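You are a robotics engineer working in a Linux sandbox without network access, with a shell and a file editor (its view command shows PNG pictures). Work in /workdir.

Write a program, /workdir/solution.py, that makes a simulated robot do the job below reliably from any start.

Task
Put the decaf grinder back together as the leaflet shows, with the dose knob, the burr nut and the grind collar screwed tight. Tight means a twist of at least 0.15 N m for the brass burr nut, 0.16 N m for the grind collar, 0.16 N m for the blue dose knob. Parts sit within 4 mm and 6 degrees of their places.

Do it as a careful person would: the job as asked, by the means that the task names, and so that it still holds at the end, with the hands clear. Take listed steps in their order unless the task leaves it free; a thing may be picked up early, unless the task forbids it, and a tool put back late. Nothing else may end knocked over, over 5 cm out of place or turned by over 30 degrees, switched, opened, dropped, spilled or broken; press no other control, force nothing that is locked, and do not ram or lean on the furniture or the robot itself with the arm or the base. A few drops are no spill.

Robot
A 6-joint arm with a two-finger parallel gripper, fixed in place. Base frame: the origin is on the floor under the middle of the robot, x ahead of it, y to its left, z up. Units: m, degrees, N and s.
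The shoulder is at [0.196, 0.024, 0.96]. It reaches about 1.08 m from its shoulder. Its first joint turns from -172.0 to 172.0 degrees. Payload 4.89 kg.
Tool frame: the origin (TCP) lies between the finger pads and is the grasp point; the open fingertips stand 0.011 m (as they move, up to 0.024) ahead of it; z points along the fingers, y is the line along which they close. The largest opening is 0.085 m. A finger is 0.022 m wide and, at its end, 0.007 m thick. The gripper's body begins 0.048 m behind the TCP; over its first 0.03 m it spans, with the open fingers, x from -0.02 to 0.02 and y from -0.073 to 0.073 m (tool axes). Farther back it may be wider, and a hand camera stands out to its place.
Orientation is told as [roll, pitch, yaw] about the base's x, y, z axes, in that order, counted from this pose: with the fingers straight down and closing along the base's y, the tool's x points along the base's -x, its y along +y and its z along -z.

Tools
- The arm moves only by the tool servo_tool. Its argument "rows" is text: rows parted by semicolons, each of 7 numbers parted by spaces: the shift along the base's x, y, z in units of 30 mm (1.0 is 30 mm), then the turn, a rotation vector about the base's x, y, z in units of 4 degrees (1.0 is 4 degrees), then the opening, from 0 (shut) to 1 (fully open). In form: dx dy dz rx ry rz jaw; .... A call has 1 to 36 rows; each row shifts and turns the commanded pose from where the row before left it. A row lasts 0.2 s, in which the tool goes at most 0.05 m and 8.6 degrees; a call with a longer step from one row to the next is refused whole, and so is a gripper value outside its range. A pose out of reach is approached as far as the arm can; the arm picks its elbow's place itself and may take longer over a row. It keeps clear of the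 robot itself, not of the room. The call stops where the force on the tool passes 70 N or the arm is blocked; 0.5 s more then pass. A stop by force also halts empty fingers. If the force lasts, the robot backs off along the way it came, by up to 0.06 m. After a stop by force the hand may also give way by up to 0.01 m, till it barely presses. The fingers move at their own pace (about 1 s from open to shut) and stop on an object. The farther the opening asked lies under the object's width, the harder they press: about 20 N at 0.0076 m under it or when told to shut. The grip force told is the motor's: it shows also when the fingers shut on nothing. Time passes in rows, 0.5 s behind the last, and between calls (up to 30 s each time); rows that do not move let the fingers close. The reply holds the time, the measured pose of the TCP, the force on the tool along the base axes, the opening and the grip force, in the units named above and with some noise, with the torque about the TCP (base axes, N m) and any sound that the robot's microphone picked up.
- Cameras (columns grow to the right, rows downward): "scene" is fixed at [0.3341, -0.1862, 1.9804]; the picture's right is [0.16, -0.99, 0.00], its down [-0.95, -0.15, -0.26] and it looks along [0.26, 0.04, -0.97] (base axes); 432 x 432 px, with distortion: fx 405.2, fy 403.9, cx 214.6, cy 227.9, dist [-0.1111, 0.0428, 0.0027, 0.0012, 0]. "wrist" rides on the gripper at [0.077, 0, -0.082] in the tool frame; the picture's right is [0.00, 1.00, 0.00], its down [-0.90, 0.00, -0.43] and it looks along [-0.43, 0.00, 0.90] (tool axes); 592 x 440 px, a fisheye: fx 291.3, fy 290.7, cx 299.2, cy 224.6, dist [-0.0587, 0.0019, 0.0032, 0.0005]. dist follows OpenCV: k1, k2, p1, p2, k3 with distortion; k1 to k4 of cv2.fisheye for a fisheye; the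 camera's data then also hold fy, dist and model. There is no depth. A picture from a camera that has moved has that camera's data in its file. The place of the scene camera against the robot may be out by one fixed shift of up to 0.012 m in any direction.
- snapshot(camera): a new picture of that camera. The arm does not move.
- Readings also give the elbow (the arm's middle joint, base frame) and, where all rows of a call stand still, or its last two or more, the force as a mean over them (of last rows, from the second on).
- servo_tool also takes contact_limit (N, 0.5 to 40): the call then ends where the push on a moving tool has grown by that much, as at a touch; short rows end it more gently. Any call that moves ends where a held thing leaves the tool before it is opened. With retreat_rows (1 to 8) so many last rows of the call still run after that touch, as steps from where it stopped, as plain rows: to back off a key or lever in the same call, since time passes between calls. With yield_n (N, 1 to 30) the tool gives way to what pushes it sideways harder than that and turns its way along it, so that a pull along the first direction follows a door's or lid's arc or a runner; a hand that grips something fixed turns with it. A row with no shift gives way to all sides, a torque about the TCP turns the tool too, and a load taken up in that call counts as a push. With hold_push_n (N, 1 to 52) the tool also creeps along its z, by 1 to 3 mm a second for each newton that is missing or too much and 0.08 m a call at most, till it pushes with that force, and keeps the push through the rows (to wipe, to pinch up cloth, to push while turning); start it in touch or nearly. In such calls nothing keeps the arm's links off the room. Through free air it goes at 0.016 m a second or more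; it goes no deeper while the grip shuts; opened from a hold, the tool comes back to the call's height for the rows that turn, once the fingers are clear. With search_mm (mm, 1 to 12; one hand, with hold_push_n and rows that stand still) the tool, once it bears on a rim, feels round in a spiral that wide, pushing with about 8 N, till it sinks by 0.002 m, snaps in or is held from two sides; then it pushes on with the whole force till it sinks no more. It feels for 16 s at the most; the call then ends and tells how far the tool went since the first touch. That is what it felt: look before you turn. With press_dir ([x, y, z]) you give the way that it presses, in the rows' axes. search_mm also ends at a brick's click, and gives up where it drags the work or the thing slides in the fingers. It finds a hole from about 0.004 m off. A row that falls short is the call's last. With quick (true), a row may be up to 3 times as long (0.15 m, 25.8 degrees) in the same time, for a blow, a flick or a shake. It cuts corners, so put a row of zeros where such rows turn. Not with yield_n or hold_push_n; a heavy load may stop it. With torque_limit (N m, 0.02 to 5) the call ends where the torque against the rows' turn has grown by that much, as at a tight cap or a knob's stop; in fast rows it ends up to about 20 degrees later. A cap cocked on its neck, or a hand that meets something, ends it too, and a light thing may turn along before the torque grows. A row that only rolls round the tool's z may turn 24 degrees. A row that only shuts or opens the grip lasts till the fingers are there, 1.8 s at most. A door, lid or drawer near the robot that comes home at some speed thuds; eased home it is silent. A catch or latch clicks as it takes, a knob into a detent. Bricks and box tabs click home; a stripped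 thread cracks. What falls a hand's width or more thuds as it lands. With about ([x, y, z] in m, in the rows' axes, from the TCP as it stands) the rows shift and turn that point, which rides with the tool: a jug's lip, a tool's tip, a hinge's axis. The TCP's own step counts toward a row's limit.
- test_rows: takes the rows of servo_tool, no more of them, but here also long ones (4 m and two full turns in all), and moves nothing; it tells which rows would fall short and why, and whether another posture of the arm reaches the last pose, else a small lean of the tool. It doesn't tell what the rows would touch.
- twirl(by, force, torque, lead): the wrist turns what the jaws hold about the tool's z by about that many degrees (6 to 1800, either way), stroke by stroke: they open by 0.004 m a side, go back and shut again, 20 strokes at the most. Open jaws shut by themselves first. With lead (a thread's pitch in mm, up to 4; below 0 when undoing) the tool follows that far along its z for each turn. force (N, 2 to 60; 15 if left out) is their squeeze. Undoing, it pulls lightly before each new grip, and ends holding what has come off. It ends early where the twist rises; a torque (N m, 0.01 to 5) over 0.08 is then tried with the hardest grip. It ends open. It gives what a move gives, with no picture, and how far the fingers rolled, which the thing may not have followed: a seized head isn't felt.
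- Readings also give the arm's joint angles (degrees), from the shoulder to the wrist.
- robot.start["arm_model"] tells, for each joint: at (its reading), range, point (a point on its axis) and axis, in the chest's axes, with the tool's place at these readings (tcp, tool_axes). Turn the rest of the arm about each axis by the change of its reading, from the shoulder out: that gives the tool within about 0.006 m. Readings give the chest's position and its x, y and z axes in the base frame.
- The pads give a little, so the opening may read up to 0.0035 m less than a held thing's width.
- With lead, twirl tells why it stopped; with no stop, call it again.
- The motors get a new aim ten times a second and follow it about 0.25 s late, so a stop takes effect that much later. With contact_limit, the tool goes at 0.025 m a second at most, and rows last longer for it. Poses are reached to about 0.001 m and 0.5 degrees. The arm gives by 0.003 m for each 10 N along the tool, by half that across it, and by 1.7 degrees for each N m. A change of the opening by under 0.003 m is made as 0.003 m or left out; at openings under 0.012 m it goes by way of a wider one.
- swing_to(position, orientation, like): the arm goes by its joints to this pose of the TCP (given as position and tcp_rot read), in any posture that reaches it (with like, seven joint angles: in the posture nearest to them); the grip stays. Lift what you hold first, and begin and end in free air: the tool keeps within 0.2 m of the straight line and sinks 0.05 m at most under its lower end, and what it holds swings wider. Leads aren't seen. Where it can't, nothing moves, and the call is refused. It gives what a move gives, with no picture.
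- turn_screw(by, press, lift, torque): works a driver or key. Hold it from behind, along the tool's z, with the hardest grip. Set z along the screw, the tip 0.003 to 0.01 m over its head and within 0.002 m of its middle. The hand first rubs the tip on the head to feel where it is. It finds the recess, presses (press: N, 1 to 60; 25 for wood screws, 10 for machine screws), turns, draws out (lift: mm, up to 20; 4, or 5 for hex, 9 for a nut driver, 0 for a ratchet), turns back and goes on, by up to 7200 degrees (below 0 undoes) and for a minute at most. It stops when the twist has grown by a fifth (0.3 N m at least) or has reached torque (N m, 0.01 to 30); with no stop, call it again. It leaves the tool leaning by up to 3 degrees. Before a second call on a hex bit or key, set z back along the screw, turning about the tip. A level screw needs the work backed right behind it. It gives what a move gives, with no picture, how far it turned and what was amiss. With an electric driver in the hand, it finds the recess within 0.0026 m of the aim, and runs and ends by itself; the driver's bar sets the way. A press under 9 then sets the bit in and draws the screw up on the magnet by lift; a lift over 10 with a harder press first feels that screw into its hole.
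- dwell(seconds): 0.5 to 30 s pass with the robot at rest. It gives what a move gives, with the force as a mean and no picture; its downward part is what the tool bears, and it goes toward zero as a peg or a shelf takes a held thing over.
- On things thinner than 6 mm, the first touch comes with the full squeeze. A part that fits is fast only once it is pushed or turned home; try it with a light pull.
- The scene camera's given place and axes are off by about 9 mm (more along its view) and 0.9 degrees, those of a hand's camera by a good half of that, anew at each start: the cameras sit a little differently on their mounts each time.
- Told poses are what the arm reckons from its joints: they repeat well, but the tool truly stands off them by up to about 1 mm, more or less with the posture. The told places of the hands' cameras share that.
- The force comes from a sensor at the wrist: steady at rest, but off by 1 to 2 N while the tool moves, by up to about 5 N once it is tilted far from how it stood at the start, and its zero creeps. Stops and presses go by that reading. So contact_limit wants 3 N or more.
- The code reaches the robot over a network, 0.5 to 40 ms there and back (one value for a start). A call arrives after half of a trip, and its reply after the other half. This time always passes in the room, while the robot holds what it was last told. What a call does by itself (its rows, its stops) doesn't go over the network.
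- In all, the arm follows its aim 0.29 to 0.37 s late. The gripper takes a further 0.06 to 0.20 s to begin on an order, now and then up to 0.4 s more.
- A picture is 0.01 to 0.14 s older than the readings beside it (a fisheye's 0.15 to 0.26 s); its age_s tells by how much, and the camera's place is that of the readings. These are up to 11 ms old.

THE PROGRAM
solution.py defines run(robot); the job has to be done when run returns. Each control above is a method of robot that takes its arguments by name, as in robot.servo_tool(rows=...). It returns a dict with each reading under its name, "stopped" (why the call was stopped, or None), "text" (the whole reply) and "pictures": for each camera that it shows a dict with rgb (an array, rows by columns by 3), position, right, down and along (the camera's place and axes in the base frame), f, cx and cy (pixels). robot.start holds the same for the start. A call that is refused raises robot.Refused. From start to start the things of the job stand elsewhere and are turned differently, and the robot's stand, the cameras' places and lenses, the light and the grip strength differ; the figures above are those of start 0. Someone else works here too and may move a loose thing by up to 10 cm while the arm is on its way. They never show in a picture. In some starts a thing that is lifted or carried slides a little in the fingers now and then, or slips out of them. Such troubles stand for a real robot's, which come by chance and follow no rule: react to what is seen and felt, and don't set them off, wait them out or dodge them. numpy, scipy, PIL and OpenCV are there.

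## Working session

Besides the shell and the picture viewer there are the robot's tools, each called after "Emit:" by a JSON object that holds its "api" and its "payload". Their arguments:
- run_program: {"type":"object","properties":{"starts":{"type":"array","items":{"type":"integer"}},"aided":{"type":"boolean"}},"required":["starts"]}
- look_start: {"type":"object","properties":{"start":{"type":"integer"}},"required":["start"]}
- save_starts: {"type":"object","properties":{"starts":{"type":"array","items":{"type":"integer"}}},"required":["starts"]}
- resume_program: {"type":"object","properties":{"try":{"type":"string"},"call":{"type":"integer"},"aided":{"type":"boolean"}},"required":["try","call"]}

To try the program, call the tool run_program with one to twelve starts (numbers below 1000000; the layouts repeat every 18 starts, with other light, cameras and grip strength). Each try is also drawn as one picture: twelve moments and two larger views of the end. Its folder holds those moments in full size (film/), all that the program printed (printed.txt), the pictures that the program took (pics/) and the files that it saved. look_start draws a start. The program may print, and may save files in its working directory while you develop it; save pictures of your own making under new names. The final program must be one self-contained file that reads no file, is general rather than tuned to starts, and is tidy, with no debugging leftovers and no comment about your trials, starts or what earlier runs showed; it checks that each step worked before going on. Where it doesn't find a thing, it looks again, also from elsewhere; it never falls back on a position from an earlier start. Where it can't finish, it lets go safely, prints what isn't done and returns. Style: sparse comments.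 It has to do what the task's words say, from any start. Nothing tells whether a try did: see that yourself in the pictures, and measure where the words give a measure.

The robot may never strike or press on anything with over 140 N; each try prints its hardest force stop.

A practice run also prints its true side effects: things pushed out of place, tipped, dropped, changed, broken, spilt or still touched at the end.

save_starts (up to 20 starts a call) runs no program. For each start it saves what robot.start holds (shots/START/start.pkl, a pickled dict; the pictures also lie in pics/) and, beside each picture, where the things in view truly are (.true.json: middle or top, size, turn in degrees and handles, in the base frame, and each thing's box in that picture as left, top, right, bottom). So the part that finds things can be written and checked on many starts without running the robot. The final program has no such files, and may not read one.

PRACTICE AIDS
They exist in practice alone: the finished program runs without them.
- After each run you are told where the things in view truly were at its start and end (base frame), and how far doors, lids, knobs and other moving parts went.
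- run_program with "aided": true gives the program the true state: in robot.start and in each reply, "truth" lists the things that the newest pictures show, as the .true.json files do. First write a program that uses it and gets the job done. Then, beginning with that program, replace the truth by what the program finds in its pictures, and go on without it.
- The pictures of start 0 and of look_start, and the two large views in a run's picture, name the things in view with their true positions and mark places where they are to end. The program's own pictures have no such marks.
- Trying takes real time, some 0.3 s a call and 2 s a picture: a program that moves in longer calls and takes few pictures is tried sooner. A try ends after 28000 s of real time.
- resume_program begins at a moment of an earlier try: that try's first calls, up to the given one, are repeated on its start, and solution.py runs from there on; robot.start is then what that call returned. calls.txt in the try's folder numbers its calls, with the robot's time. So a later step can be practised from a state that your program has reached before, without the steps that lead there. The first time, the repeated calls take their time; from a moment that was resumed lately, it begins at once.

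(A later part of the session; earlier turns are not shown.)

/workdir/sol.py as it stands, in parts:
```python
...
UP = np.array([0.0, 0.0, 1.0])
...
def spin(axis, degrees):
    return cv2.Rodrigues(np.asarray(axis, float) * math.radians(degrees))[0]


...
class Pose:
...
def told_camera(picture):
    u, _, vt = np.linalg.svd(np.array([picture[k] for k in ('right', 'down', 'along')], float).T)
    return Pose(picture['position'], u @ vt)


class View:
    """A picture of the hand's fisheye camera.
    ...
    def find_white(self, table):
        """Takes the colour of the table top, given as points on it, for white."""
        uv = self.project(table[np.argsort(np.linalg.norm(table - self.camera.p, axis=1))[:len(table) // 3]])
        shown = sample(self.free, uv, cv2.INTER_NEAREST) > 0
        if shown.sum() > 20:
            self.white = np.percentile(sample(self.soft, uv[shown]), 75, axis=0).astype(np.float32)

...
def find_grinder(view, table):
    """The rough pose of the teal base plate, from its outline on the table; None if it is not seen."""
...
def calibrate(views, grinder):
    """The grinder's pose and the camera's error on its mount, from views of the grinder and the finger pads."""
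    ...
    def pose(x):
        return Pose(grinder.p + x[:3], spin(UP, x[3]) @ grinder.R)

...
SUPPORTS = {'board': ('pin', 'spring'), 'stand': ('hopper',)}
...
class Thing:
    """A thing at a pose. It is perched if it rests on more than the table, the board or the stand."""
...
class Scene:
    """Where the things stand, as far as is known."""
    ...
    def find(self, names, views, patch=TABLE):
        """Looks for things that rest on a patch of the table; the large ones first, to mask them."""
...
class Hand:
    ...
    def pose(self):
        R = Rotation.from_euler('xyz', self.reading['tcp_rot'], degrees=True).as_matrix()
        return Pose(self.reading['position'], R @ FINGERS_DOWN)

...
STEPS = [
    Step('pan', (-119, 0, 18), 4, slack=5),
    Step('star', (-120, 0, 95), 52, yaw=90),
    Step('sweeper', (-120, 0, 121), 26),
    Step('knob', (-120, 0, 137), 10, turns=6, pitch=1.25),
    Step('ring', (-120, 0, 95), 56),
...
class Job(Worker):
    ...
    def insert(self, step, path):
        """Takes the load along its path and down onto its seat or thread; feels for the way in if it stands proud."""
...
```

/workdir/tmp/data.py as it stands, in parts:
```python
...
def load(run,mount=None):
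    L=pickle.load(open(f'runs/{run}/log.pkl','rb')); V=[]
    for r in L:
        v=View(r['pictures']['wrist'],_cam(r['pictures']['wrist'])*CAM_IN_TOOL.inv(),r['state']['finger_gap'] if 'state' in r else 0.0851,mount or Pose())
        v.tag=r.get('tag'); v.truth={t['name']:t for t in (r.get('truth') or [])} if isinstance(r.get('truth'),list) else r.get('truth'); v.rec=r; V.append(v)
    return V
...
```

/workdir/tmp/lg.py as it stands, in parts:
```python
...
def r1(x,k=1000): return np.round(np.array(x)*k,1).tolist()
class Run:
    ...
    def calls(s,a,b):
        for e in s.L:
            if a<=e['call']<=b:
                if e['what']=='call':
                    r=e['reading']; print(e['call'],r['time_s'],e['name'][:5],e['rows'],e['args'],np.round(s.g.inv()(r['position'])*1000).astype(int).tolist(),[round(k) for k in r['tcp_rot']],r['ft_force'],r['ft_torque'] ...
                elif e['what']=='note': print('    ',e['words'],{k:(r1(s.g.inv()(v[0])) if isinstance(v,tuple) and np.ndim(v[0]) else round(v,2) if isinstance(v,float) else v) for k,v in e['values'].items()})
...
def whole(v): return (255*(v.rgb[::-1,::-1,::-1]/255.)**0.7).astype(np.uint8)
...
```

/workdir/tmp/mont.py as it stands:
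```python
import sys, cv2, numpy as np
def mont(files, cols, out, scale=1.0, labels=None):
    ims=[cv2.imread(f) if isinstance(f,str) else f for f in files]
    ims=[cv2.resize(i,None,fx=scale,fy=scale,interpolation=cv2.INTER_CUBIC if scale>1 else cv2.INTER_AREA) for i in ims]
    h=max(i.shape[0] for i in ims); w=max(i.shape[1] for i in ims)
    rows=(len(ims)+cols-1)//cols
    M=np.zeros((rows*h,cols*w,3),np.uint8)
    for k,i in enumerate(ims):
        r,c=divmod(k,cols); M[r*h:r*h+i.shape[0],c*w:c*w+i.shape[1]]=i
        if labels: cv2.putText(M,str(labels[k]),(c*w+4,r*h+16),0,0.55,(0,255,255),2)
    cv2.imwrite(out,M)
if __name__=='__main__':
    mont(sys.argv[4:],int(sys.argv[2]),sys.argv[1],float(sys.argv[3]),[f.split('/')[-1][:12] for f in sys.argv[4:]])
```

Emit:
{"api": "run_program", "payload": {"starts": [100,101,102,103,104,105,106,107,108,109], "aided": false}}

```text
start 100: the program ran to its end; ended at 1325 s after 475 calls; force stops 0; side effects: none; picture: runs/021_start100/film.png
truly, at the start (base frame, m): grounds pan middle [0.52, -0.276, 0.753], turned -155.0 degrees; dosing star middle [0.666, -0.144, 0.753], turned -87.0 degrees; green sweeper middle [0.58, -0.15, 0.748], turned 62.0 degrees; clear doser ring middle [0.682, -0.263, 0.771], turned -14.0 degrees; silver doser lid middle [0.647, -0.444, 0.755], turned 105.0 degrees; lower burr middle [0.703, 0.183, 0.753], turned 16.0 degrees; upper burr carrier middle [0.849, 0.169, 0.767], turned -89.0 degrees; red stop pin middle [0.544, 0.115, 0.763], turned -4.0 degrees; bean hopper middle [0.937, -0.105, 0.778], turned 37.0 degrees; finger guard middle [0.816, -0.362, 0.77], turned -53.0 degrees; black hopper lid middle [0.941, -0.329, 0.755], turned -71.0 degrees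; blue dose knob middle [0.535, 0.192, 0.747], turned -132.0 degrees; brass burr nut middle [0.664, 0.299, 0.747], turned -170.0 degrees; grind collar middle [0.806, 0.321, 0.769], turned 2.0 degrees
truly, at the end (base frame, m): grounds pan middle [0.642, 0.0, 0.771], turned -90.0 degrees; clear doser ring middle [0.651, 0.0, 0.866], turned 0.0 degrees; silver doser lid middle [0.651, 0.001, 0.906], turned 135.0 degrees; upper burr carrier middle [0.78, 0.0, 0.951], turned -90.0 degrees; red stop pin middle [0.708, 0.09, 0.747], turned 115.0 degrees; bean hopper middle [0.937, -0.105, 0.778], turned 37.0 degrees; finger guard middle [0.816, -0.362, 0.77], turned -53.0 degrees; black hopper lid middle [0.941, -0.329, 0.755], turned -71.0 degrees; brass burr nut middle [0.77, 0.0, 0.942], turned 156.0 degrees; grind collar middle [0.77, 0.0, 0.947], turned -24.0 degrees; decaf grinder body middle [0.757, -0.001, 0.845], turned -90.0 degrees
pin: it slipped out of the fingers
pin: the fingers met something on their way
pin: it cannot be gripped where it seems to be
pin: the fingers met something on their way
pin: it cannot be gripped where it seems to be
pin: it cannot be gripped where it seems to be
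pin: it cannot be gripped where it seems to be
pin: it cannot be gripped where it seems to be
pin: it cannot be gripped where it seems to be
pin: it cannot be gripped where it seems to be
Stopped: the pin could not be fitted. Not done: pin, hopper, guard, hopper lid.

start 101: the program ran to its end; ended at 1029 s after 331 calls; force stops 0; side effects: none; picture: runs/021_start101/film.png
truly, at the start (base frame, m): grounds pan middle [0.551, -0.184, 0.753], turned -5.0 degrees; dosing star middle [0.664, -0.089, 0.753], turned -87.0 degrees; green sweeper middle [0.532, -0.066, 0.748], turned -68.0 degrees; clear doser ring middle [0.693, -0.204, 0.771], turned -100.0 degrees; silver doser lid middle [0.659, -0.397, 0.755], turned -106.0 degrees; lower burr middle [0.519, 0.202, 0.753], turned -111.0 degrees; upper burr carrier middle [0.845, 0.205, 0.767], turned 161.0 degrees; red stop pin middle [0.753, 0.198, 0.763], turned -42.0 degrees; bean hopper middle [0.847, -0.108, 0.795], turned -81.0 degrees; finger guard middle [0.527, -0.33, 0.77], turned -175.0 degrees; black hopper lid middle [0.949, -0.38, 0.755], turned 145.0 degrees; blue dose knob middle [0.88, 0.384, 0.747], turned 138.0 degrees; brass burr nut middle [0.826, 0.427, 0.747], turned -150.0 degrees; grind collar middle [0.629, 0.494, 0.769], turned 134.0 degrees
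truly, at the end (base frame, m): grounds pan middle [0.642, 0.049, 0.771], turned -90.0 degrees; clear doser ring middle [0.65, 0.05, 0.866], turned -85.0 degrees; silver doser lid middle [0.65, 0.05, 0.906], turned -76.0 degrees; bean hopper middle [0.77, 0.05, 1.014], turned -66.0 degrees; black hopper lid middle [0.771, 0.05, 1.073], turned 175.0 degrees; grind collar middle [0.77, 0.05, 0.947], turned 107.0 degrees; decaf grinder body middle [0.757, 0.048, 0.845], turned -90.0 degrees
The grinder is assembled.

start 102: the program ran to its end; ended at 1083 s after 396 calls; force stops 0; side effects: none; picture: runs/021_start102/film.png
truly, at the start (base frame, m): grounds pan middle [0.274, -0.443, 0.753], turned -47.0 degrees; dosing star middle [0.504, -0.427, 0.753], turned -134.0 degrees; green sweeper middle [0.363, -0.358, 0.748], turned -34.0 degrees; clear doser ring middle [0.379, -0.505, 0.771], turned -142.0 degrees; silver doser lid middle [0.289, -0.641, 0.755], turned 60.0 degrees; lower burr middle [0.517, -0.178, 0.753], turned -123.0 degrees; upper burr carrier middle [0.745, -0.25, 0.767], turned -123.0 degrees; red stop pin middle [0.48, -0.36, 0.763], turned 87.0 degrees; bean hopper middle [0.741, -0.585, 0.79], turned 136.0 degrees; finger guard middle [0.417, -0.809, 0.77], turned 166.0 degrees; black hopper lid middle [0.489, -0.676, 0.755], turned -156.0 degrees; blue dose knob middle [0.802, 0.011, 0.747], turned 59.0 degrees; brass burr nut middle [0.696, -0.183, 0.747], turned 89.0 degrees; grind collar middle [0.88, -0.133, 0.769], turned 75.0 degrees
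truly, at the end (base frame, m): grounds pan middle [0.56, -0.277, 0.771], turned -135.0 degrees; clear doser ring middle [0.566, -0.283, 0.866], turned -112.0 degrees; silver doser lid middle [0.565, -0.283, 0.906], turned 105.0 degrees; bean hopper middle [0.65, -0.368, 1.014], turned 136.0 degrees; black hopper lid middle [0.651, -0.368, 1.073], turned -127.0 degrees; grind collar middle [0.651, -0.367, 0.947], turned 48.0 degrees; decaf grinder body middle [0.64, -0.359, 0.845], turned -135.0 degrees
carrier: it slipped out of the fingers
carrier: it slipped out of the fingers
The grinder is assembled.

start 103: the program ran to its end; ended at 1026 s after 355 calls; force stops 0; side effects: none; picture: runs/021_start103/film.png
truly, at the start (base frame, m): grounds pan middle [0.622, -0.308, 0.753], turned 3.0 degrees; dosing star middle [0.694, -0.156, 0.753], turned -52.0 degrees; green sweeper middle [0.59, -0.117, 0.748], turned -132.0 degrees; clear doser ring middle [0.745, -0.27, 0.771], turned -90.0 degrees; silver doser lid middle [0.776, -0.391, 0.755], turned -1.0 degrees; lower burr middle [0.557, -0.008, 0.753], turned -153.0 degrees; upper burr carrier middle [0.901, 0.214, 0.767], turned 9.0 degrees; red stop pin middle [0.827, 0.138, 0.763], turned -67.0 degrees; bean hopper middle [0.769, -0.131, 0.779], turned -103.0 degrees; finger guard middle [0.956, -0.349, 0.77], turned 127.0 degrees; black hopper lid middle [1.084, -0.258, 0.755], turned 54.0 degrees; blue dose knob middle [0.811, 0.302, 0.747], turned -144.0 degrees; brass burr nut middle [0.785, 0.192, 0.747], turned -39.0 degrees; grind collar middle [0.84, 0.411, 0.769], turned 22.0 degrees
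truly, at the end (base frame, m): grounds pan middle [0.692, -0.001, 0.771], turned -90.0 degrees; dosing star middle [0.7, 0.0, 0.848], turned -30.0 degrees; clear doser ring middle [0.7, 0.0, 0.866], turned -75.0 degrees; silver doser lid middle [0.7, 0.0, 0.906], turned 29.0 degrees; red stop pin middle [0.82, -0.069, 0.913], turned -7.0 degrees; bean hopper middle [0.821, 0.0, 1.014], turned -128.0 degrees; black hopper lid middle [0.822, 0.001, 1.073], turned 72.0 degrees; grind collar middle [0.82, 0.0, 0.947], turned -5.0 degrees; decaf grinder body middle [0.806, -0.002, 0.845], turned -90.0 degrees
hopper lid: it slipped out of the fingers
The grinder is assembled.

start 104: the program ran to its end; ended at 1078 s after 370 calls; force stops 0; side effects: none; picture: runs/021_start104/film.png
truly, at the start (base frame, m): grounds pan middle [0.186, -0.423, 0.753], turned -41.0 degrees; dosing star middle [0.317, -0.38, 0.753], turned -157.0 degrees; green sweeper middle [0.334, -0.236, 0.748], turned 72.0 degrees; clear doser ring middle [0.271, -0.511, 0.771], turned -136.0 degrees; silver doser lid middle [0.146, -0.61, 0.755], turned -16.0 degrees; lower burr middle [0.663, 0.033, 0.753], turned 161.0 degrees; small spring middle [0.516, 0.003, 0.748], turned -128.0 degrees; small spring middle [0.471, -0.052, 0.748], turned -55.0 degrees; upper burr carrier middle [0.668, -0.201, 0.767], turned -150.0 degrees; red stop pin middle [0.578, -0.287, 0.763], turned -109.0 degrees; bean hopper middle [0.609, -0.623, 0.79], turned -176.0 degrees; finger guard middle [0.384, -0.825, 0.77], turned -106.0 degrees; black hopper lid middle [0.343, -0.637, 0.755], turned -144.0 degrees; blue dose knob middle [0.862, -0.055, 0.747], turned -148.0 degrees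; brass burr nut middle [0.624, -0.125, 0.747], turned 70.0 degrees; grind collar middle [0.793, -0.129, 0.769], turned 139.0 degrees
truly, at the end (base frame, m): grounds pan middle [0.42, -0.277, 0.771], turned -135.0 degrees; clear doser ring middle [0.425, -0.284, 0.866], turned -106.0 degrees; silver doser lid middle [0.425, -0.283, 0.906], turned 29.0 degrees; red stop pin middle [0.46, -0.417, 0.913], turned 11.0 degrees; bean hopper middle [0.51, -0.368, 1.014], turned -178.0 degrees; black hopper lid middle [0.509, -0.369, 1.073], turned -118.0 degrees; grind collar middle [0.509, -0.367, 0.947], turned 111.0 degrees; decaf grinder body middle [0.499, -0.359, 0.845], turned -135.0 degrees
spring 1: it slipped out of the fingers
The grinder is assembled.

start 105: the program ran to its end; ended at 1215 s after 355 calls; force stops 0; side effects: none; picture: runs/021_start105/film.png
truly, at the start (base frame, m): grounds pan middle [0.411, -0.209, 0.753], turned 71.0 degrees; dosing star middle [0.535, -0.148, 0.753], turned 100.0 degrees; green sweeper middle [0.39, -0.004, 0.748], turned -57.0 degrees; clear doser ring middle [0.545, -0.27, 0.771], turned -90.0 degrees; silver doser lid middle [0.498, -0.401, 0.755], turned 22.0 degrees; lower burr middle [0.558, 0.166, 0.753], turned -3.0 degrees; small spring middle [0.414, 0.364, 0.748], turned -43.0 degrees; small spring middle [0.703, 0.339, 0.748], turned -73.0 degrees; small spring middle [0.365, 0.098, 0.748], turned 17.0 degrees; upper burr carrier middle [0.661, 0.145, 0.767], turned 7.0 degrees; red stop pin middle [0.499, 0.125, 0.763], turned -127.0 degrees; bean hopper middle [0.855, -0.064, 0.79], turned 3.0 degrees; finger guard middle [0.855, -0.381, 0.77], turned -84.0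 degrees; black hopper lid middle [0.715, -0.306, 0.755], turned -82.0 degrees; blue dose knob middle [0.386, 0.208, 0.747], turned 29.0 degrees; brass burr nut middle [0.554, 0.443, 0.747], turned 1.0 degrees
truly, at the end (base frame, m): grounds pan middle [0.492, 0.0, 0.771], turned -90.0 degrees; dosing star middle [0.501, 0.0, 0.848], turned 90.0 degrees; clear doser ring middle [0.501, 0.0, 0.866], turned -61.0 degrees; silver doser lid middle [0.501, 0.0, 0.906], turned 66.0 degrees; bean hopper middle [0.621, 0.0, 1.014], turned 2.0 degrees; black hopper lid middle [0.621, 0.0, 1.073], turned -67.0 degrees; grind collar middle [0.62, 0.0, 0.947], turned 42.0 degrees; decaf grinder body middle [0.607, -0.001, 0.845], turned -90.0 degrees
The grinder is assembled.

start 106: the program ran to its end; ended at 1095 s after 353 calls; force stops 0; side effects: none; picture: runs/021_start106/film.png
truly, at the start (base frame, m): grounds pan middle [0.659, -0.273, 0.753], turned 5.0 degrees; dosing star middle [0.785, -0.212, 0.753], turned -25.0 degrees; green sweeper middle [0.637, -0.146, 0.748], turned -37.0 degrees; clear doser ring middle [0.798, -0.344, 0.771], turned -91.0 degrees; silver doser lid middle [0.714, -0.501, 0.755], turned 164.0 degrees; lower burr middle [0.816, 0.102, 0.753], turned -60.0 degrees; small spring middle [0.698, 0.28, 0.748], turned -134.0 degrees; upper burr carrier middle [0.935, 0.18, 0.767], turned -115.0 degrees; red stop pin middle [0.594, 0.034, 0.763], turned -19.0 degrees; bean hopper middle [1.103, -0.153, 0.79], turned 79.0 degrees; finger guard middle [0.849, -0.474, 0.77], turned -16.0 degrees; black hopper lid middle [1.065, -0.349, 0.755], turned 53.0 degrees; blue dose knob middle [0.643, -0.082,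 0.747], turned -70.0 degrees; brass burr nut middle [0.814, 0.227, 0.747], turned -172.0 degrees; grind collar middle [0.878, 0.332, 0.769], turned -22.0 degrees; peg board middle [0.696, 0.135, 0.751], turned -83.0 degrees
truly, at the end (base frame, m): grounds pan middle [0.742, -0.05, 0.771], turned -90.0 degrees; clear doser ring middle [0.751, -0.05, 0.866], turned -75.0 degrees; silver doser lid middle [0.751, -0.05, 0.906], turned -166.0 degrees; bean hopper middle [0.87, -0.051, 1.014], turned 80.0 degrees; black hopper lid middle [0.87, -0.051, 1.073], turned 69.0 degrees; grind collar middle [0.87, -0.05, 0.947], turned -49.0 degrees; decaf grinder body middle [0.856, -0.052, 0.845], turned -90.0 degrees
The grinder is assembled.

start 107: the program ran to its end; ended at 1311 s after 374 calls; force stops 0; side effects: none; picture: runs/021_start107/film.png
truly, at the start (base frame, m): grounds pan middle [0.549, -0.277, 0.753], turned -92.0 degrees; dosing star middle [0.706, -0.193, 0.753], turned -92.0 degrees; green sweeper middle [0.513, -0.046, 0.748], turned 74.0 degrees; clear doser ring middle [0.705, -0.299, 0.771], turned -85.0 degrees; silver doser lid middle [0.595, -0.453, 0.755], turned -105.0 degrees; lower burr middle [0.708, 0.198, 0.753], turned -85.0 degrees; upper burr carrier middle [0.83, 0.175, 0.767], turned 46.0 degrees; red stop pin middle [0.515, 0.109, 0.763], turned -110.0 degrees; bean hopper middle [0.883, -0.167, 0.79], turned 149.0 degrees; finger guard middle [0.698, -0.437, 0.77], turned 90.0 degrees; black hopper lid middle [0.846, -0.322, 0.755], turned -89.0 degrees; blue dose knob middle [0.544, 0.049, 0.747], turned -45.0 degrees; brass burr nut middle [0.657, 0.415, 0.747], turned -55.0 degrees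; grind collar middle [0.797, 0.358, 0.769], turned 39.0 degrees
truly, at the end (base frame, m): grounds pan middle [0.642, 0.0, 0.771], turned -90.0 degrees; clear doser ring middle [0.65, 0.0, 0.866], turned -55.0 degrees; silver doser lid middle [0.65, 0.0, 0.906], turned -60.0 degrees; bean hopper middle [0.77, 0.0, 1.014], turned 163.0 degrees; black hopper lid middle [0.77, 0.0, 1.073], turned -74.0 degrees; grind collar middle [0.77, 0.0, 0.947], turned 12.0 degrees; decaf grinder body middle [0.757, -0.002, 0.845], turned -90.0 degrees
sweeper: it slipped out of the fingers
The grinder is assembled.

start 108: the program ran to its end; ended at 1178 s after 460 calls; force stops 0; side effects: none; picture: runs/021_start108/film.png
truly, at the start (base frame, m): grounds pan middle [0.502, -0.411, 0.753], turned -2.0 degrees; dosing star middle [0.613, -0.283, 0.753], turned -106.0 degrees; green sweeper middle [0.493, -0.237, 0.748], turned 130.0 degrees; clear doser ring middle [0.617, -0.423, 0.771], turned -84.0 degrees; silver doser lid middle [0.519, -0.56, 0.755], turned -52.0 degrees; lower burr middle [0.658, 0.08, 0.753], turned -67.0 degrees; small spring middle [0.515, 0.294, 0.748], turned 17.0 degrees; upper burr carrier middle [0.778, 0.064, 0.767], turned 78.0 degrees; red stop pin middle [0.47, 0.085, 0.763], turned -45.0 degrees; bean hopper middle [0.856, -0.269, 0.79], turned 113.0 degrees; finger guard middle [0.673, -0.526, 0.77], turned 46.0 degrees; black hopper lid middle [0.823, -0.445, 0.755], turned -113.0 degrees; blue dose knob middle [0.6, 0.29, 0.747], turned -34.0 degrees; brass burr nut middle [0.708, 0.332, 0.747], turned -49.0 degrees; grind collar middle [0.744, 0.222, 0.769], turned -24.0 degrees; decaf grinder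 body middle [0.707, -0.102, 0.845], turned -90.0 degrees
truly, at the end (base frame, m): grounds pan middle [0.592, -0.1, 0.771], turned -90.0 degrees; dosing star middle [0.6, -0.1, 0.848], turned -91.0 degrees; clear doser ring middle [0.601, -0.1, 0.866], turned -53.0 degrees; silver doser lid middle [0.602, -0.1, 0.906], turned -22.0 degrees; lower burr middle [0.72, -0.1, 0.923], turned -83.0 degrees; small spring middle [0.698, -0.062, 0.936], turned 8.0 degrees; upper burr carrier middle [0.574, 0.214, 0.767], turned 56.0 degrees; red stop pin middle [0.47, 0.085, 0.763], turned -45.0 degrees; bean hopper middle [0.856, -0.269, 0.79], turned 113.0 degrees; finger guard middle [0.673, -0.526, 0.77], turned 46.0 degrees; black hopper lid middle [0.823, -0.445, 0.755], turned -113.0 degrees; brass burr nut middle [0.72, -0.1, 0.942], turned -111.0 degrees; grind collar middle [0.744, 0.222, 0.769], turned -24.0 degrees; decaf grinder body middle [0.706, -0.102, 0.845], turned -90.0 degrees
nut: it slipped out of the fingers
nut: it slipped out of the fingers
spring 3: it slipped out of the fingers
carrier: it slipped out of the fingers
Stopped: the carrier was not found. Not done: carrier, collar, pin, hopper, guard, hopper lid.

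start 109: the program ran to its end; ended at 1047 s after 362 calls; force stops 0; side effects: none; picture: runs/021_start109/film.png
truly, at the start (base frame, m): grounds pan middle [0.16, -0.585, 0.753], turned -40.0 degrees; dosing star middle [0.346, -0.602, 0.753], turned -141.0 degrees; green sweeper middle [0.269, -0.673, 0.748], turned 78.0 degrees; clear doser ring middle [0.266, -0.909, 0.771], turned -54.0 degrees; silver doser lid middle [0.054, -0.747, 0.755], turned -75.0 degrees; lower burr middle [0.657, -0.151, 0.753], turned -40.0 degrees; upper burr carrier middle [0.659, -0.412, 0.767], turned -47.0 degrees; red stop pin middle [0.611, -0.219, 0.771], turned -13.0 degrees; bean hopper middle [0.441, -0.669, 0.795], turned -134.0 degrees; finger guard middle [0.147, -0.807, 0.77], turned -55.0 degrees; black hopper lid middle [0.447, -0.871, 0.755], turned -115.0 degrees; blue dose knob middle [0.607, -0.338, 0.747], turned 167.0 degrees; brass burr nut middle [0.484, -0.179, 0.747], turned -86.0 degrees; grind collar middle [0.803, -0.294, 0.769], turned -59.0 degrees; decaf grinder body middle [0.499, -0.5, 0.845], turned -135.0 degrees
truly, at the end (base frame, m): grounds pan middle [0.419, -0.419, 0.771], turned -135.0 degrees; dosing star middle [0.425, -0.424, 0.848], turned -135.0 degrees; clear doser ring middle [0.425, -0.423, 0.866], turned -24.0 degrees; silver doser lid middle [0.425, -0.423, 0.906], turned -30.0 degrees; bean hopper middle [0.51, -0.509, 1.014], turned -119.0 degrees; black hopper lid middle [0.51, -0.509, 1.073], turned -99.0 degrees; grind collar middle [0.509, -0.509, 0.947], turned -82.0 degrees; decaf grinder body middle [0.499, -0.5, 0.845], turned -135.0 degrees
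The grinder is assembled.
```

View /workdir/runs/021_start108/film.png

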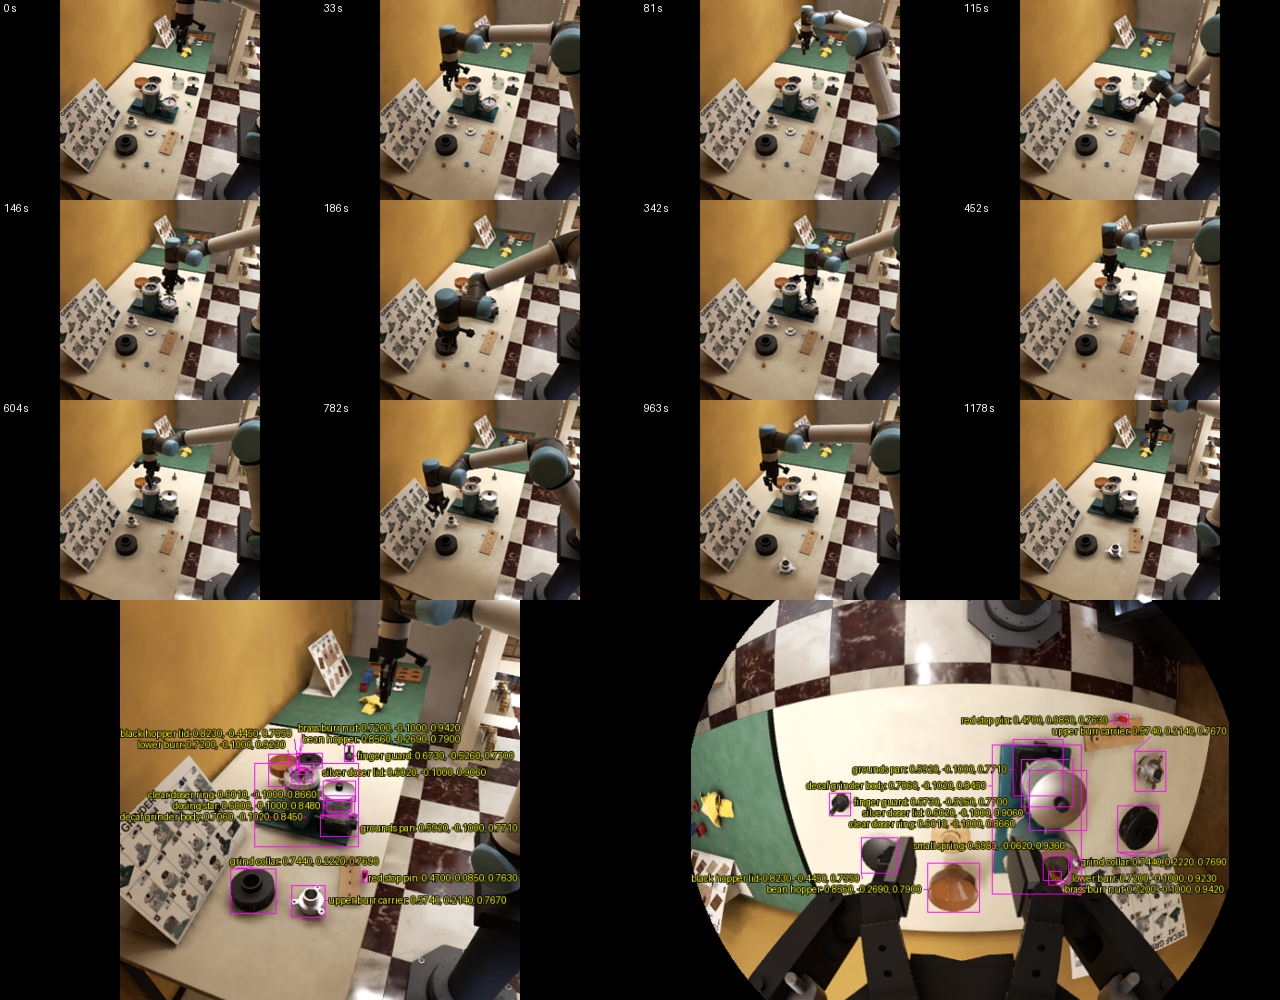

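View /workdir/runs/021_start100/film.png

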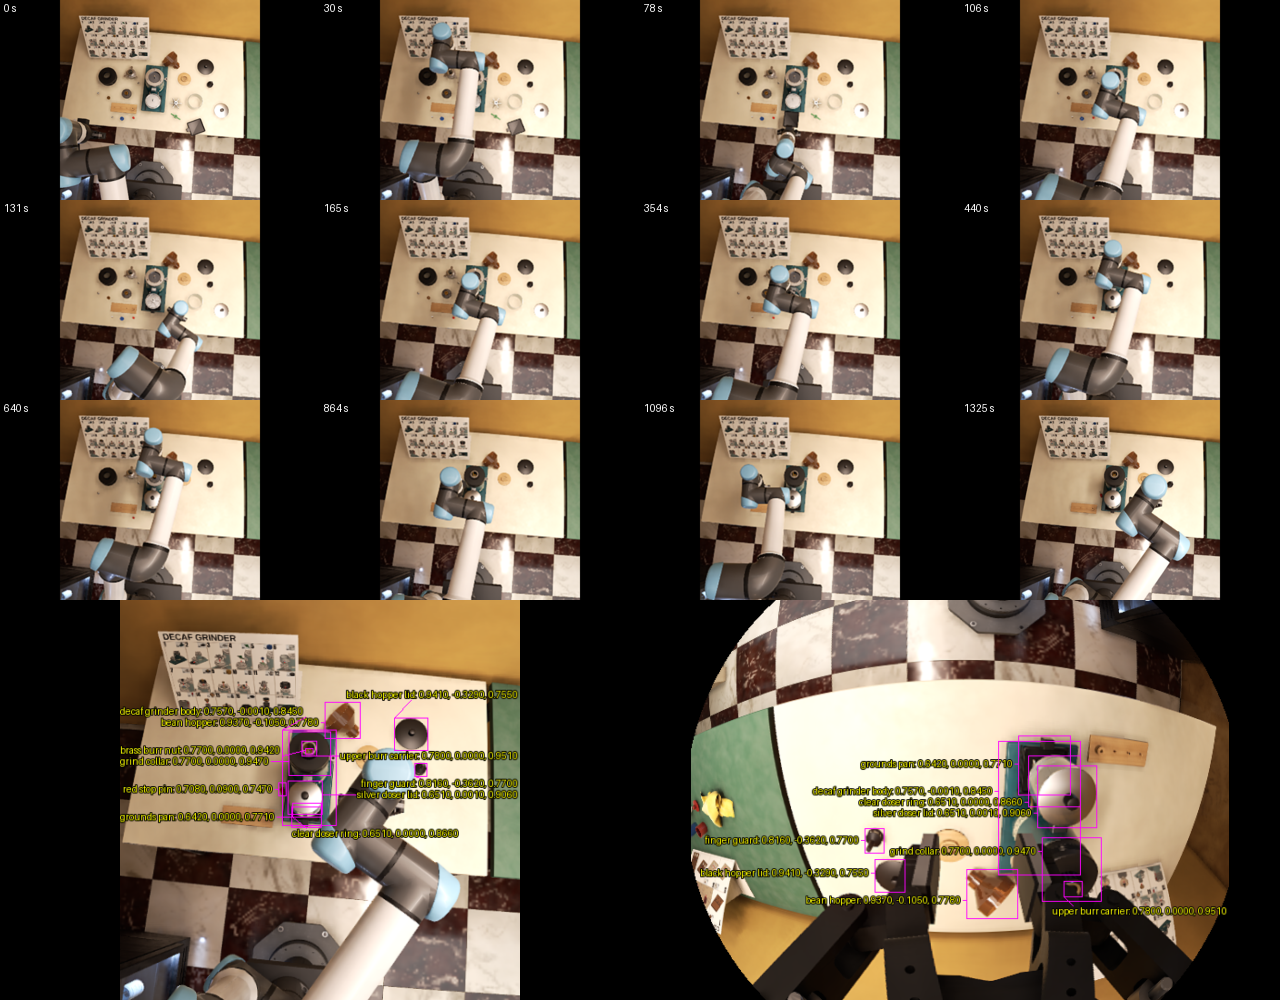

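```bash
cd /workdir; ls runs/021_start108; ls runs/021_start108/pics | wc -l; ls runs/021_start108/pics | tail -5; tail -70 runs/021_start108/calls.txt | cut -c1-150; cat dev/log.py; cat tmp/lg.py; ls dev tmp
```

```text
calls.txt
film
film.png
pics
printed.txt
solution.py
340
497_wrist.png
499_wrist.json
499_wrist.png
501_wrist.json
501_wrist.png
391 989.4 s snapshot
392 1001.1 s servo_tool
393 1001.1 s snapshot
394 1003.6 s servo_tool
395 1003.7 s snapshot
396 1005.4 s servo_tool
397 1005.4 s snapshot
398 1011.7 s servo_tool
399 1011.7 s snapshot
400 1012.9 s servo_tool
401 1015.2 s servo_tool
402 1016.6 s servo_tool
403 1016.7 s snapshot
404 1024.8 s servo_tool
405 1026.3 s servo_tool
406 1027.3 s servo_tool
407 1029.8 s servo_tool
408 1031.1 s servo_tool
409 1033.0 s servo_tool
410 1033.0 s snapshot
411 1037.7 s servo_tool
412 1037.7 s snapshot
413 1039.8 s servo_tool
414 1039.9 s snapshot
415 1041.1 s servo_tool
416 1043.5 s servo_tool
417 1045.0 s servo_tool
418 1045.0 s snapshot
419 1048.2 s servo_tool
420 1049.8 s servo_tool
421 1051.7 s servo_tool
422 1053.6 s servo_tool
423 1053.6 s snapshot
424 1055.7 s servo_tool
425 1055.7 s snapshot
426 1057.8 s servo_tool
427 1057.8 s snapshot
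428 1078.3 s servo_tool
429 1078.3 s snapshot
430 1080.8 s servo_tool
431 1080.8 s snapshot
432 1083.1 s servo_tool
433 1083.1 s snapshot
434 1085.7 s servo_tool
435 1085.7 s snapshot
436 1088.2 s servo_tool
437 1088.2 s snapshot
438 1090.7 s servo_tool
439 1090.8 s snapshot
440 1093.0 s servo_tool
441 1093.1 s snapshot
442 1095.6 s servo_tool
443 1095.6 s snapshot
444 1128.3 s servo_tool
445 1128.3 s snapshot
446 1130.8 s servo_tool
447 1130.8 s snapshot
448 1133.2 s servo_tool
449 1133.2 s snapshot
450 1135.7 s servo_tool
451 1135.7 s snapshot
452 1138.2 s servo_tool
453 1138.3 s snapshot
454 1140.8 s servo_tool
455 1140.8 s snapshot
456 1143.1 s servo_tool
457 1143.1 s snapshot
458 1145.6 s servo_tool
459 1145.7 s snapshot
460 1177.7 s servo_tool
import pickle, time, os, sys, traceback
LOG = []
def r1(x, k=1000): return np.round(np.array(x) * k, 1).tolist()
class Spy:
    def __init__(s, robot, calls=0):
        s.r, s.start, s.Refused, s.calls, s.truth, s.time, s.loud = robot, robot.start, robot.Refused, calls, None, 0, False
    def __getattr__(s, name):
        def call(**k):
            r = getattr(s.r, name)(**k); s.calls += 1
            s.time = r.get('time_s', s.time)
            if name == 'snapshot':
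                s.truth = r.get('truth'); s.picture = {k: v for k, v in r['pictures']['wrist'].items() if k != 'rgb'}
            else:
                known = ('time_s', 'position', 'tcp_rot', 'ft_force', 'ft_torque', 'finger_gap', 'gripper_force', 'joint angles', 'elbow', 'chest position', 'chest axes', 'mean force', "joints allow a turn about the tool's z of")
                extra = [l[:170] for l in r['text'].split('\n') if l.split(':')[0] not in known and l != r['stopped']]
                LOG.append(dict(what='call', call=s.calls, name=name, args={a: b for a, b in k.items() if a != 'rows'}, rows=k.get('rows', '').count(';') + 1, extra=extra, reading={a: b for a, b in r.items() if a not in ('truth', 'pictures', 'text')}))
            return r
        return call
_look = Hand.look
def look(self):
    v = _look(self); s = self.robot
    LOG.append(dict(what='view', call=s.calls, time=s.time, picture=s.picture, tool=(v.tool.p, v.tool.R), gap=v.gap, truth=s.truth)); v.call = s.calls
    return v
Hand.look = look
def note(self, *words, **values):
    s = self.hand.robot
    LOG.append(dict(what='note', call=s.calls, time=s.time, words=words, values={k: (v.p, v.R) if isinstance(v, Pose) else v for k, v in values.items()}))
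Seeker.note = note
def freeze(job):
    return dict(mount=(job.hand.mount.p, job.hand.mount.R), cam=(job.hand.from_camera.p, job.hand.from_camera.R), jaw=job.hand.jaw, things={n: (t.kind, t.pose.p, t.pose.R, t.loose, t.perched) for n, t in job.scene.things.items()})
def thaw(robot, state):
    job = Job.__new__(Job); h = job.hand = Hand.__new__(Hand)
    h.robot, h.reading, h.jaw, h.mount, h.from_camera = robot, robot.start, state['jaw'], Pose(*state['mount']), Pose(*state['cam'])
    job.scene = Scene(Pose(*state['things']['grinder'][1:3])); job.planner = Planner(job.scene); job.load = None; job.grip_gap = 0.0; job.last_seen = {}
    job.scene.things.update({n: Thing(k, Pose(p, R), *l) for n, (k, p, R, *l) in state['things'].items()})
    return job
def checkpoint(job, name):
    s = job.hand.robot
    job.hand.send([STILL])
    LOG.append(dict(what='state', call=s.calls, time=s.time, name=name, state=freeze(job), position=job.hand.reading['position']))
    pickle.dump(LOG, open('log.pkl', 'wb'))
def resumed(robot):
    import glob
    if robot.start['time_s'] < 1: return None
    for f in sorted(glob.glob('../*/log.pkl'), reverse=True):
        if int(f[3:6]) < 9: break
        try: L = pickle.load(open(f, 'rb'))
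        except Exception: continue
        for e in L:
            if e['what'] == 'state' and abs(e['time'] - robot.start['time_s']) < 3 and norm(np.array(e['position']) - robot.start['position']) < 0.002:
                LOG.append(dict(e)); return e
    raise RuntimeError('no state')
_fit = Job.fit
def fit(self, step):
    checkpoint(self, step.name)
    return _fit(self, step)
Job.fit = fit
_run = run
def run(robot):
    global Job, STEPS
    state = resumed(robot); spy = Spy(robot, state['call'] if state else 0); t0 = time.process_time()
    try:
        if state:
            job = thaw(spy, state['state']); left = STEPS[[s.name for s in STEPS].index(state['name']):]
            try:
                while left:
                    job.fit(left[0]); left.pop(0)
                print('The grinder is assembled.')
            except (GiveUp, Trouble, robot.Refused) as reason:
                print('Stopped:', reason, left[0].name)
            job.stand_clear()
        else:
            _run(spy)
    except Exception:
        traceback.print_exc(file=sys.stdout)
    finally:
        pickle.dump(LOG, open('log.pkl', 'wb'))
        print('time', spy.time, 'calls', spy.calls, 'cpu', round(time.process_time() - t0))
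import sys,pickle,json,glob; sys.path.insert(0,'.'); sys.path.insert(0,'tmp')
from sol import *
from mont import mont
FULL={'pan':'grounds pan','star':'dosing star','sweeper':'green sweeper','ring':'clear doser ring','doser lid':'silver doser lid','burr':'lower burr','spring':'small spring','carrier':'upper burr carrier','pin':'red stop pin','hopper':'bean hopper','guard':'finger guard','hopper lid':'black hopper lid','knob':'blue dose knob','nut':'brass burr nut','collar':'grind collar'}
def r1(x,k=1000): return np.round(np.array(x)*k,1).tolist()
class Run:
    def __init__(s,name):
        s.dir=glob.glob(f'runs/*{name}')[0] if not name.startswith('runs') else name
        s.L=pickle.load(open(s.dir+'/log.pkl','rb')); s.states=[e for e in s.L if e['what']=='state']
        st=s.states[0]['state']; s.mount=Pose(*st['mount']); s.g=Pose(*st['things']['grinder'][1:3]); s.views={e['call']:e for e in s.L if e['what']=='view'}
        s.notes=[e for e in s.L if e['what']=='note']; s.top=Scene(s.g).tabletop
    def view(s,call):
        e=s.views[call]
        if not hasattr(s,'index'):
            import os
            if not os.path.exists(s.dir+'/index.pkl'):
                idx={}
                for f in sorted(glob.glob(f'{s.dir}/pics/*_wrist.png'),key=lambda f:-int(f.split('/')[-1].split('_')[0])):
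                    j=json.load(open(f[:-3]+'json')); idx[tuple(j['position']),j['age_s']]=f
                pickle.dump({c:idx[tuple(k['picture']['position']),k['picture']['age_s']] for c,k in s.views.items()},open(s.dir+'/index.pkl','wb'))
            s.index=pickle.load(open(s.dir+'/index.pkl','rb'))
        f=s.index[call]
        v=View({**e['picture'],'rgb':cv2.imread(f)[...,::-1].copy()},Pose(*e['tool']),e['gap'],s.mount); v.find_white(s.top); v.truth=e['truth']; v.call=call; return v
    def scene(s,call):
        st=[e for e in s.states if e['call']<=call][-1]['state']; sc=Scene(s.g); sc.things.update({n:Thing(k,Pose(p,R),l) for n,(k,p,R,l,*_) in st['things'].items()}); return sc
    def true(s,call,kind): return [t for t in s.views[call]['truth'] or [] if t['name']==FULL[kind_of(kind)]]
    def calls(s,a,b):
        for e in s.L:
            if a<=e['call']<=b:
                if e['what']=='call':
                    r=e['reading']; print(e['call'],r['time_s'],e['name'][:5],e['rows'],e['args'],np.round(s.g.inv()(r['position'])*1000).astype(int).tolist(),[round(k) for k in r['tcp_rot']],r['ft_force'],r['ft_torque'],round(r['finger_gap']*1000,1),(r['stopped'] or '')[:60],e['extra'] or '')
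                elif e['what']=='note': print('    ',e['words'],{k:(r1(s.g.inv()(v[0])) if isinstance(v,tuple) and np.ndim(v[0]) else round(v,2) if isinstance(v,float) else v) for k,v in e['values'].items()})
def crop(v,c,R,size=330,items=(),gamma=0.6):
    u=v.project(np.array(c)); r=R*291/norm(np.array(c)-v.camera.p); s=size/2/r
    M=np.array([[-s,0,size/2+s*u[0]],[0,-s,size/2+s*u[1]]])
    im=cv2.warpAffine((255*(v.rgb[...,::-1]/255.)**gamma).astype(np.uint8),M,(size,size),flags=cv2.INTER_CUBIC)
    for sh,pose in items:
        P,T=sh.outline(pose.inv()(v.camera.p))
        for q in v.project(pose(P))@M[:,:2].T+M[:,2]: cv2.circle(im,(int(round(q[0])),int(round(q[1]))),1 if size>400 else 0,(0,0,255),-1)
    return im
def whole(v): return (255*(v.rgb[::-1,::-1,::-1]/255.)**0.7).astype(np.uint8)
if __name__=='__main__' and len(sys.argv)>3: Run(sys.argv[1]).calls(int(sys.argv[2]),int(sys.argv[3]))
dev:
collect.py
drop.py
learn.py
log.py

tmp:
a.png
b.png
ba.py
c.png
c1.py
cal0.npy
cals.pkl
cases011.pkl
d1.py
d2.py
d3.py
d4.py
data.py
drops.py
e1.py
e2.py
e3.py
e4.py
ed.py
f1.py
f1_0.txt
f1_1.txt
f2.py
f3.py
found0.pkl
found1.pkl
g1.py
g2.py
g3.py
g3_0.txt
g3_1.txt
gcal.pkl
gs.py
h1.py
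k1.py
k2.py
k3.py
k4.py
k5.py
k6.py
lg.py
lw.py
lw2.py
meas.py
mem.py
mock.py
mont.py
mv.py
n1.py
n2.py
n3.py
n4.py
n5.py
new.txt
o.png
o0.txt
o1.txt
o2.txt
p0.py
p1.py
s0.py
s1.py
s2.py
s3.py
s4.py
s5.npy
s5.py
s6.py
sc.py
scenes161502.pkl
scenes345789.pkl
scenes_new0.pkl
scenes_new1.pkl
show.py
slips.py
springs.pkl
src_run012
src_run013
src_run015
src_run018
src_run020
src_run021
src_v9
t1.py
t9.py
tr.py
tw.py
v7.py
```

```bash
cd /workdir && ls runs/021_start108/pics | grep png | tr '\n' ' '; cat runs/021_start108/pics/501_wrist.json; grep -c snapshot runs/021_start108/calls.txt; grep -n "note(" -r src | cut -c1-200
```

```text
000_scene.png 000_wrist.png 002_wrist.png 004_wrist.png 007_wrist.png 009_wrist.png 012_wrist.png 014_wrist.png 017_wrist.png 019_wrist.png 021_wrist.png 024_wrist.png 026_wrist.png 029_wrist.png 031_wrist.png 033_wrist.png 036_wrist.png 038_wrist.png 040_wrist.png 043_wrist.png 045_wrist.png 048_wrist.png 050_wrist.png 052_wrist.png 055_wrist.png 058_wrist.png 062_wrist.png 066_wrist.png 076_wrist.png 078_wrist.png 080_wrist.png 090_wrist.png 092_wrist.png 104_wrist.png 106_wrist.png 109_wrist.png 112_wrist.png 115_wrist.png 121_wrist.png 124_wrist.png 126_wrist.png 130_wrist.png 134_wrist.png 151_wrist.png 153_wrist.png 155_wrist.png 158_wrist.png 162_wrist.png 167_wrist.png 169_wrist.png 171_wrist.png 174_wrist.png 178_wrist.png 183_wrist.png 185_wrist.png 187_wrist.png 190_wrist.png 193_wrist.png 200_wrist.png 202_wrist.png 204_wrist.png 209_wrist.png 215_wrist.png 217_wrist.png 219_wrist.png 221_wrist.png 223_wrist.png 225_wrist.png 227_wrist.png 230_wrist.png 236_wrist.png 238_wrist.png 240_wrist.png 242_wrist.png 244_wrist.png 246_wrist.png 248_wrist.png 251_wrist.png 254_wrist.png 273_wrist.png 275_wrist.png 277_wrist.png 279_wrist.png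 281_wrist.png 284_wrist.png 294_wrist.png 296_wrist.png 298_wrist.png 300_wrist.png 302_wrist.png 305_wrist.png 312_wrist.png 314_wrist.png 316_wrist.png 319_wrist.png 321_wrist.png 323_wrist.png 325_wrist.png 327_wrist.png 329_wrist.png 331_wrist.png 333_wrist.png 335_wrist.png 337_wrist.png 339_wrist.png 341_wrist.png 344_wrist.png 346_wrist.png 348_wrist.png 354_wrist.png 359_wrist.png 361_wrist.png 363_wrist.png 365_wrist.png 368_wrist.png 370_wrist.png 372_wrist.png 374_wrist.png 376_wrist.png 378_wrist.png 380_wrist.png 382_wrist.png 384_wrist.png 388_wrist.png 391_wrist.png 397_wrist.png 399_wrist.png 401_wrist.png 403_wrist.png 405_wrist.png 407_wrist.png 409_wrist.png 411_wrist.png 413_wrist.png 416_wrist.png 418_wrist.png 420_wrist.png 422_wrist.png 424_wrist.png 426_wrist.png 428_wrist.png 430_wrist.png 432_wrist.png 434_wrist.png 436_wrist.png 438_wrist.png 443_wrist.png 450_wrist.png 452_wrist.png 454_wrist.png 458_wrist.png 463_wrist.png 465_wrist.png 467_wrist.png 470_wrist.png 472_wrist.png 474_wrist.png 476_wrist.png 478_wrist.png 480_wrist.png 482_wrist.png 484_wrist.png 486_wrist.png 488_wrist.png 490_wrist.png 493_wrist.png 495_wrist.png 497_wrist.png 499_wrist.png 501_wrist.png {"position": [0.4339, -0.1899, 1.0999], "right": [-0.0049, 1.0, -0.0028], "down": [0.9044, 0.0056, 0.4267], "along": [0.4268, -0.0004, -0.9044], "f": 291.3, "cx": 299.2, "cy": 224.6, "fy": 290.7, "dist": [-0.0587, 0.0019, 0.0032, 0.0005], "model": "fisheye", "age_s": 0.198}168
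src/80_job.py:91:            self.note('lowered', step.name, height=self.held.p[2] - goal.p[2], pose=self.held)
src/80_job.py:95:                self.note('searched', step.name, height=self.held.p[2] - goal.p[2], pose=self.held)
src/80_job.py:112:            self.note('slid', step.name, met=met, pose=self.held)
src/80_job.py:141:            self.note('twirled', step.name, rolled=rolled, why=why, pose=self.held)
src/80_job.py:172:            self.note('seen', step.name, score=score, pose=seat, old=seat)
src/80_job.py:176:        self.note('seen', step.name, score=score, there=seated, pose=pose, old=seat)
src/70_work.py:22:    def note(self, *words, **values):
src/70_work.py:100:        self.note('sight', name, score=found.score, newest=newest, pose=found.pose, old=thing.pose, up=found.perched)
src/70_work.py:116:                self.note('search', name, found=thing and (thing.score, thing.pose.p, thing.pose.tilt, thing.perched))
src/70_work.py:152:        self.note('stray', name, score=score)
src/70_work.py:218:        self.note('gripped', name, pose=pose, tool=view.tool)
src/70_work.py:239:            self.note('hover', load.kind, pose=pose, old=view.tool * load.pose)
```

```bash
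cd /workdir && cat > tmp/ua.py <<'E'
"""Unaided runs: views from pics only."""
import sys,pickle,json,glob,os; sys.path.insert(0,'.'); sys.path.insert(0,'tmp')
from lg import *
class URun:
    def __init__(s,name):
        s.dir=glob.glob(f'runs/*{name}')[0]
        s.files=sorted(glob.glob(s.dir+'/pics/*_wrist.png'),key=lambda f:int(f.split('/')[-1].split('_')[0]))[1:]
        s.snaps=[(int(l.split()[0]),float(l.split()[1])) for l in open(s.dir+'/calls.txt') if 'snapshot' in l]
        assert len(s.files)==len(s.snaps),(len(s.files),len(s.snaps))
        s.file={c:f for (c,t),f in zip(s.snaps,s.files)}; s.calls=[c for c,t in s.snaps]
        s.cam=Pose(*Run('020_start88').states[0]['state']['cam']); s.mount=Pose(); s.top=None
        if not os.path.exists(s.dir+'/cal.pkl'):
            V=[s.view(c) for c in s.calls[:5]]
            g,m,share=calibrate(V,find_grinder(V[0],0.74)); pickle.dump((g.p,g.R,m.p,m.R),open(s.dir+'/cal.pkl','wb'))
        a=pickle.load(open(s.dir+'/cal.pkl','rb')); s.g,s.mount=Pose(*a[:2]),Pose(*a[2:]); s.top=Scene(s.g).tabletop
    def view(s,call,gap=0.085):
        f=s.file[call]; j=json.load(open(f[:-3]+'json')); pic={**j,'rgb':cv2.imread(f)[...,::-1].copy()}
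        v=View(pic,told_camera(pic)*s.cam,gap,s.mount); v.call=call
        if s.top is not None: v.find_white(s.top)
        return v
    def survey(s):
        f=s.dir+'/survey.pkl'; sc=Scene(s.g)
        if not os.path.exists(f):
            n=13; names=[*SUPPORTS,*(k.name for k in STEPS)]
            sc.find(names,[s.view(c) for c in s.calls[1:13]])
            if any(k not in sc.things for k in names):
                print('second pass for',[k for k in names if k not in sc.things]); sc.find(names,[s.view(c) for c in s.calls[1:21]])
            pickle.dump({n:(t.kind,t.pose.p,t.pose.R,t.loose,t.perched,t.score) for n,t in sc.things.items()},open(f,'wb'))
        sc.things.update({n:Thing(k,Pose(p,R),*l) for n,(k,p,R,*l) in pickle.load(open(f,'rb')).items()}); return sc
    def scene(s,upto):
        sc=s.survey()
        for st in STEPS:
            if st.name==upto: break
            sc.things[st.name]=Thing(st.kind,s.g*Pose(st.seat,spin(UP,st.yaw)),loose=False)
        return sc
E
cat > tmp/u1.py <<'E'
from ua import *
r=URun('021_start108'); sc=r.survey()
for n,t in sc.things.items(): print(n,r1(t.centre),round(t.score,2),round(t.pose.tilt))
cs=[c for c in r.calls if c>=391]
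print(cs)
mont([whole(r.view(c)) for c in cs[:20]],5,'tmp/a.png',0.6,[str(c) for c in cs[:20]])
E
cd /workdir && PYTHONPATH=tmp python3 tmp/u1.py
```

```text
Traceback (most recent call last):
  File "/workdir/tmp/u1.py", line 1, in <module>
    from ua import *
  File "/workdir/tmp/ua.py", line 3, in <module>
    from lg import *
  File "/workdir/tmp/lg.py", line 2, in <module>
    from sol import *
  File "/workdir/sol.py", line 8, in <module>
    import cv2
ModuleNotFoundError: No module named 'cv2'
```

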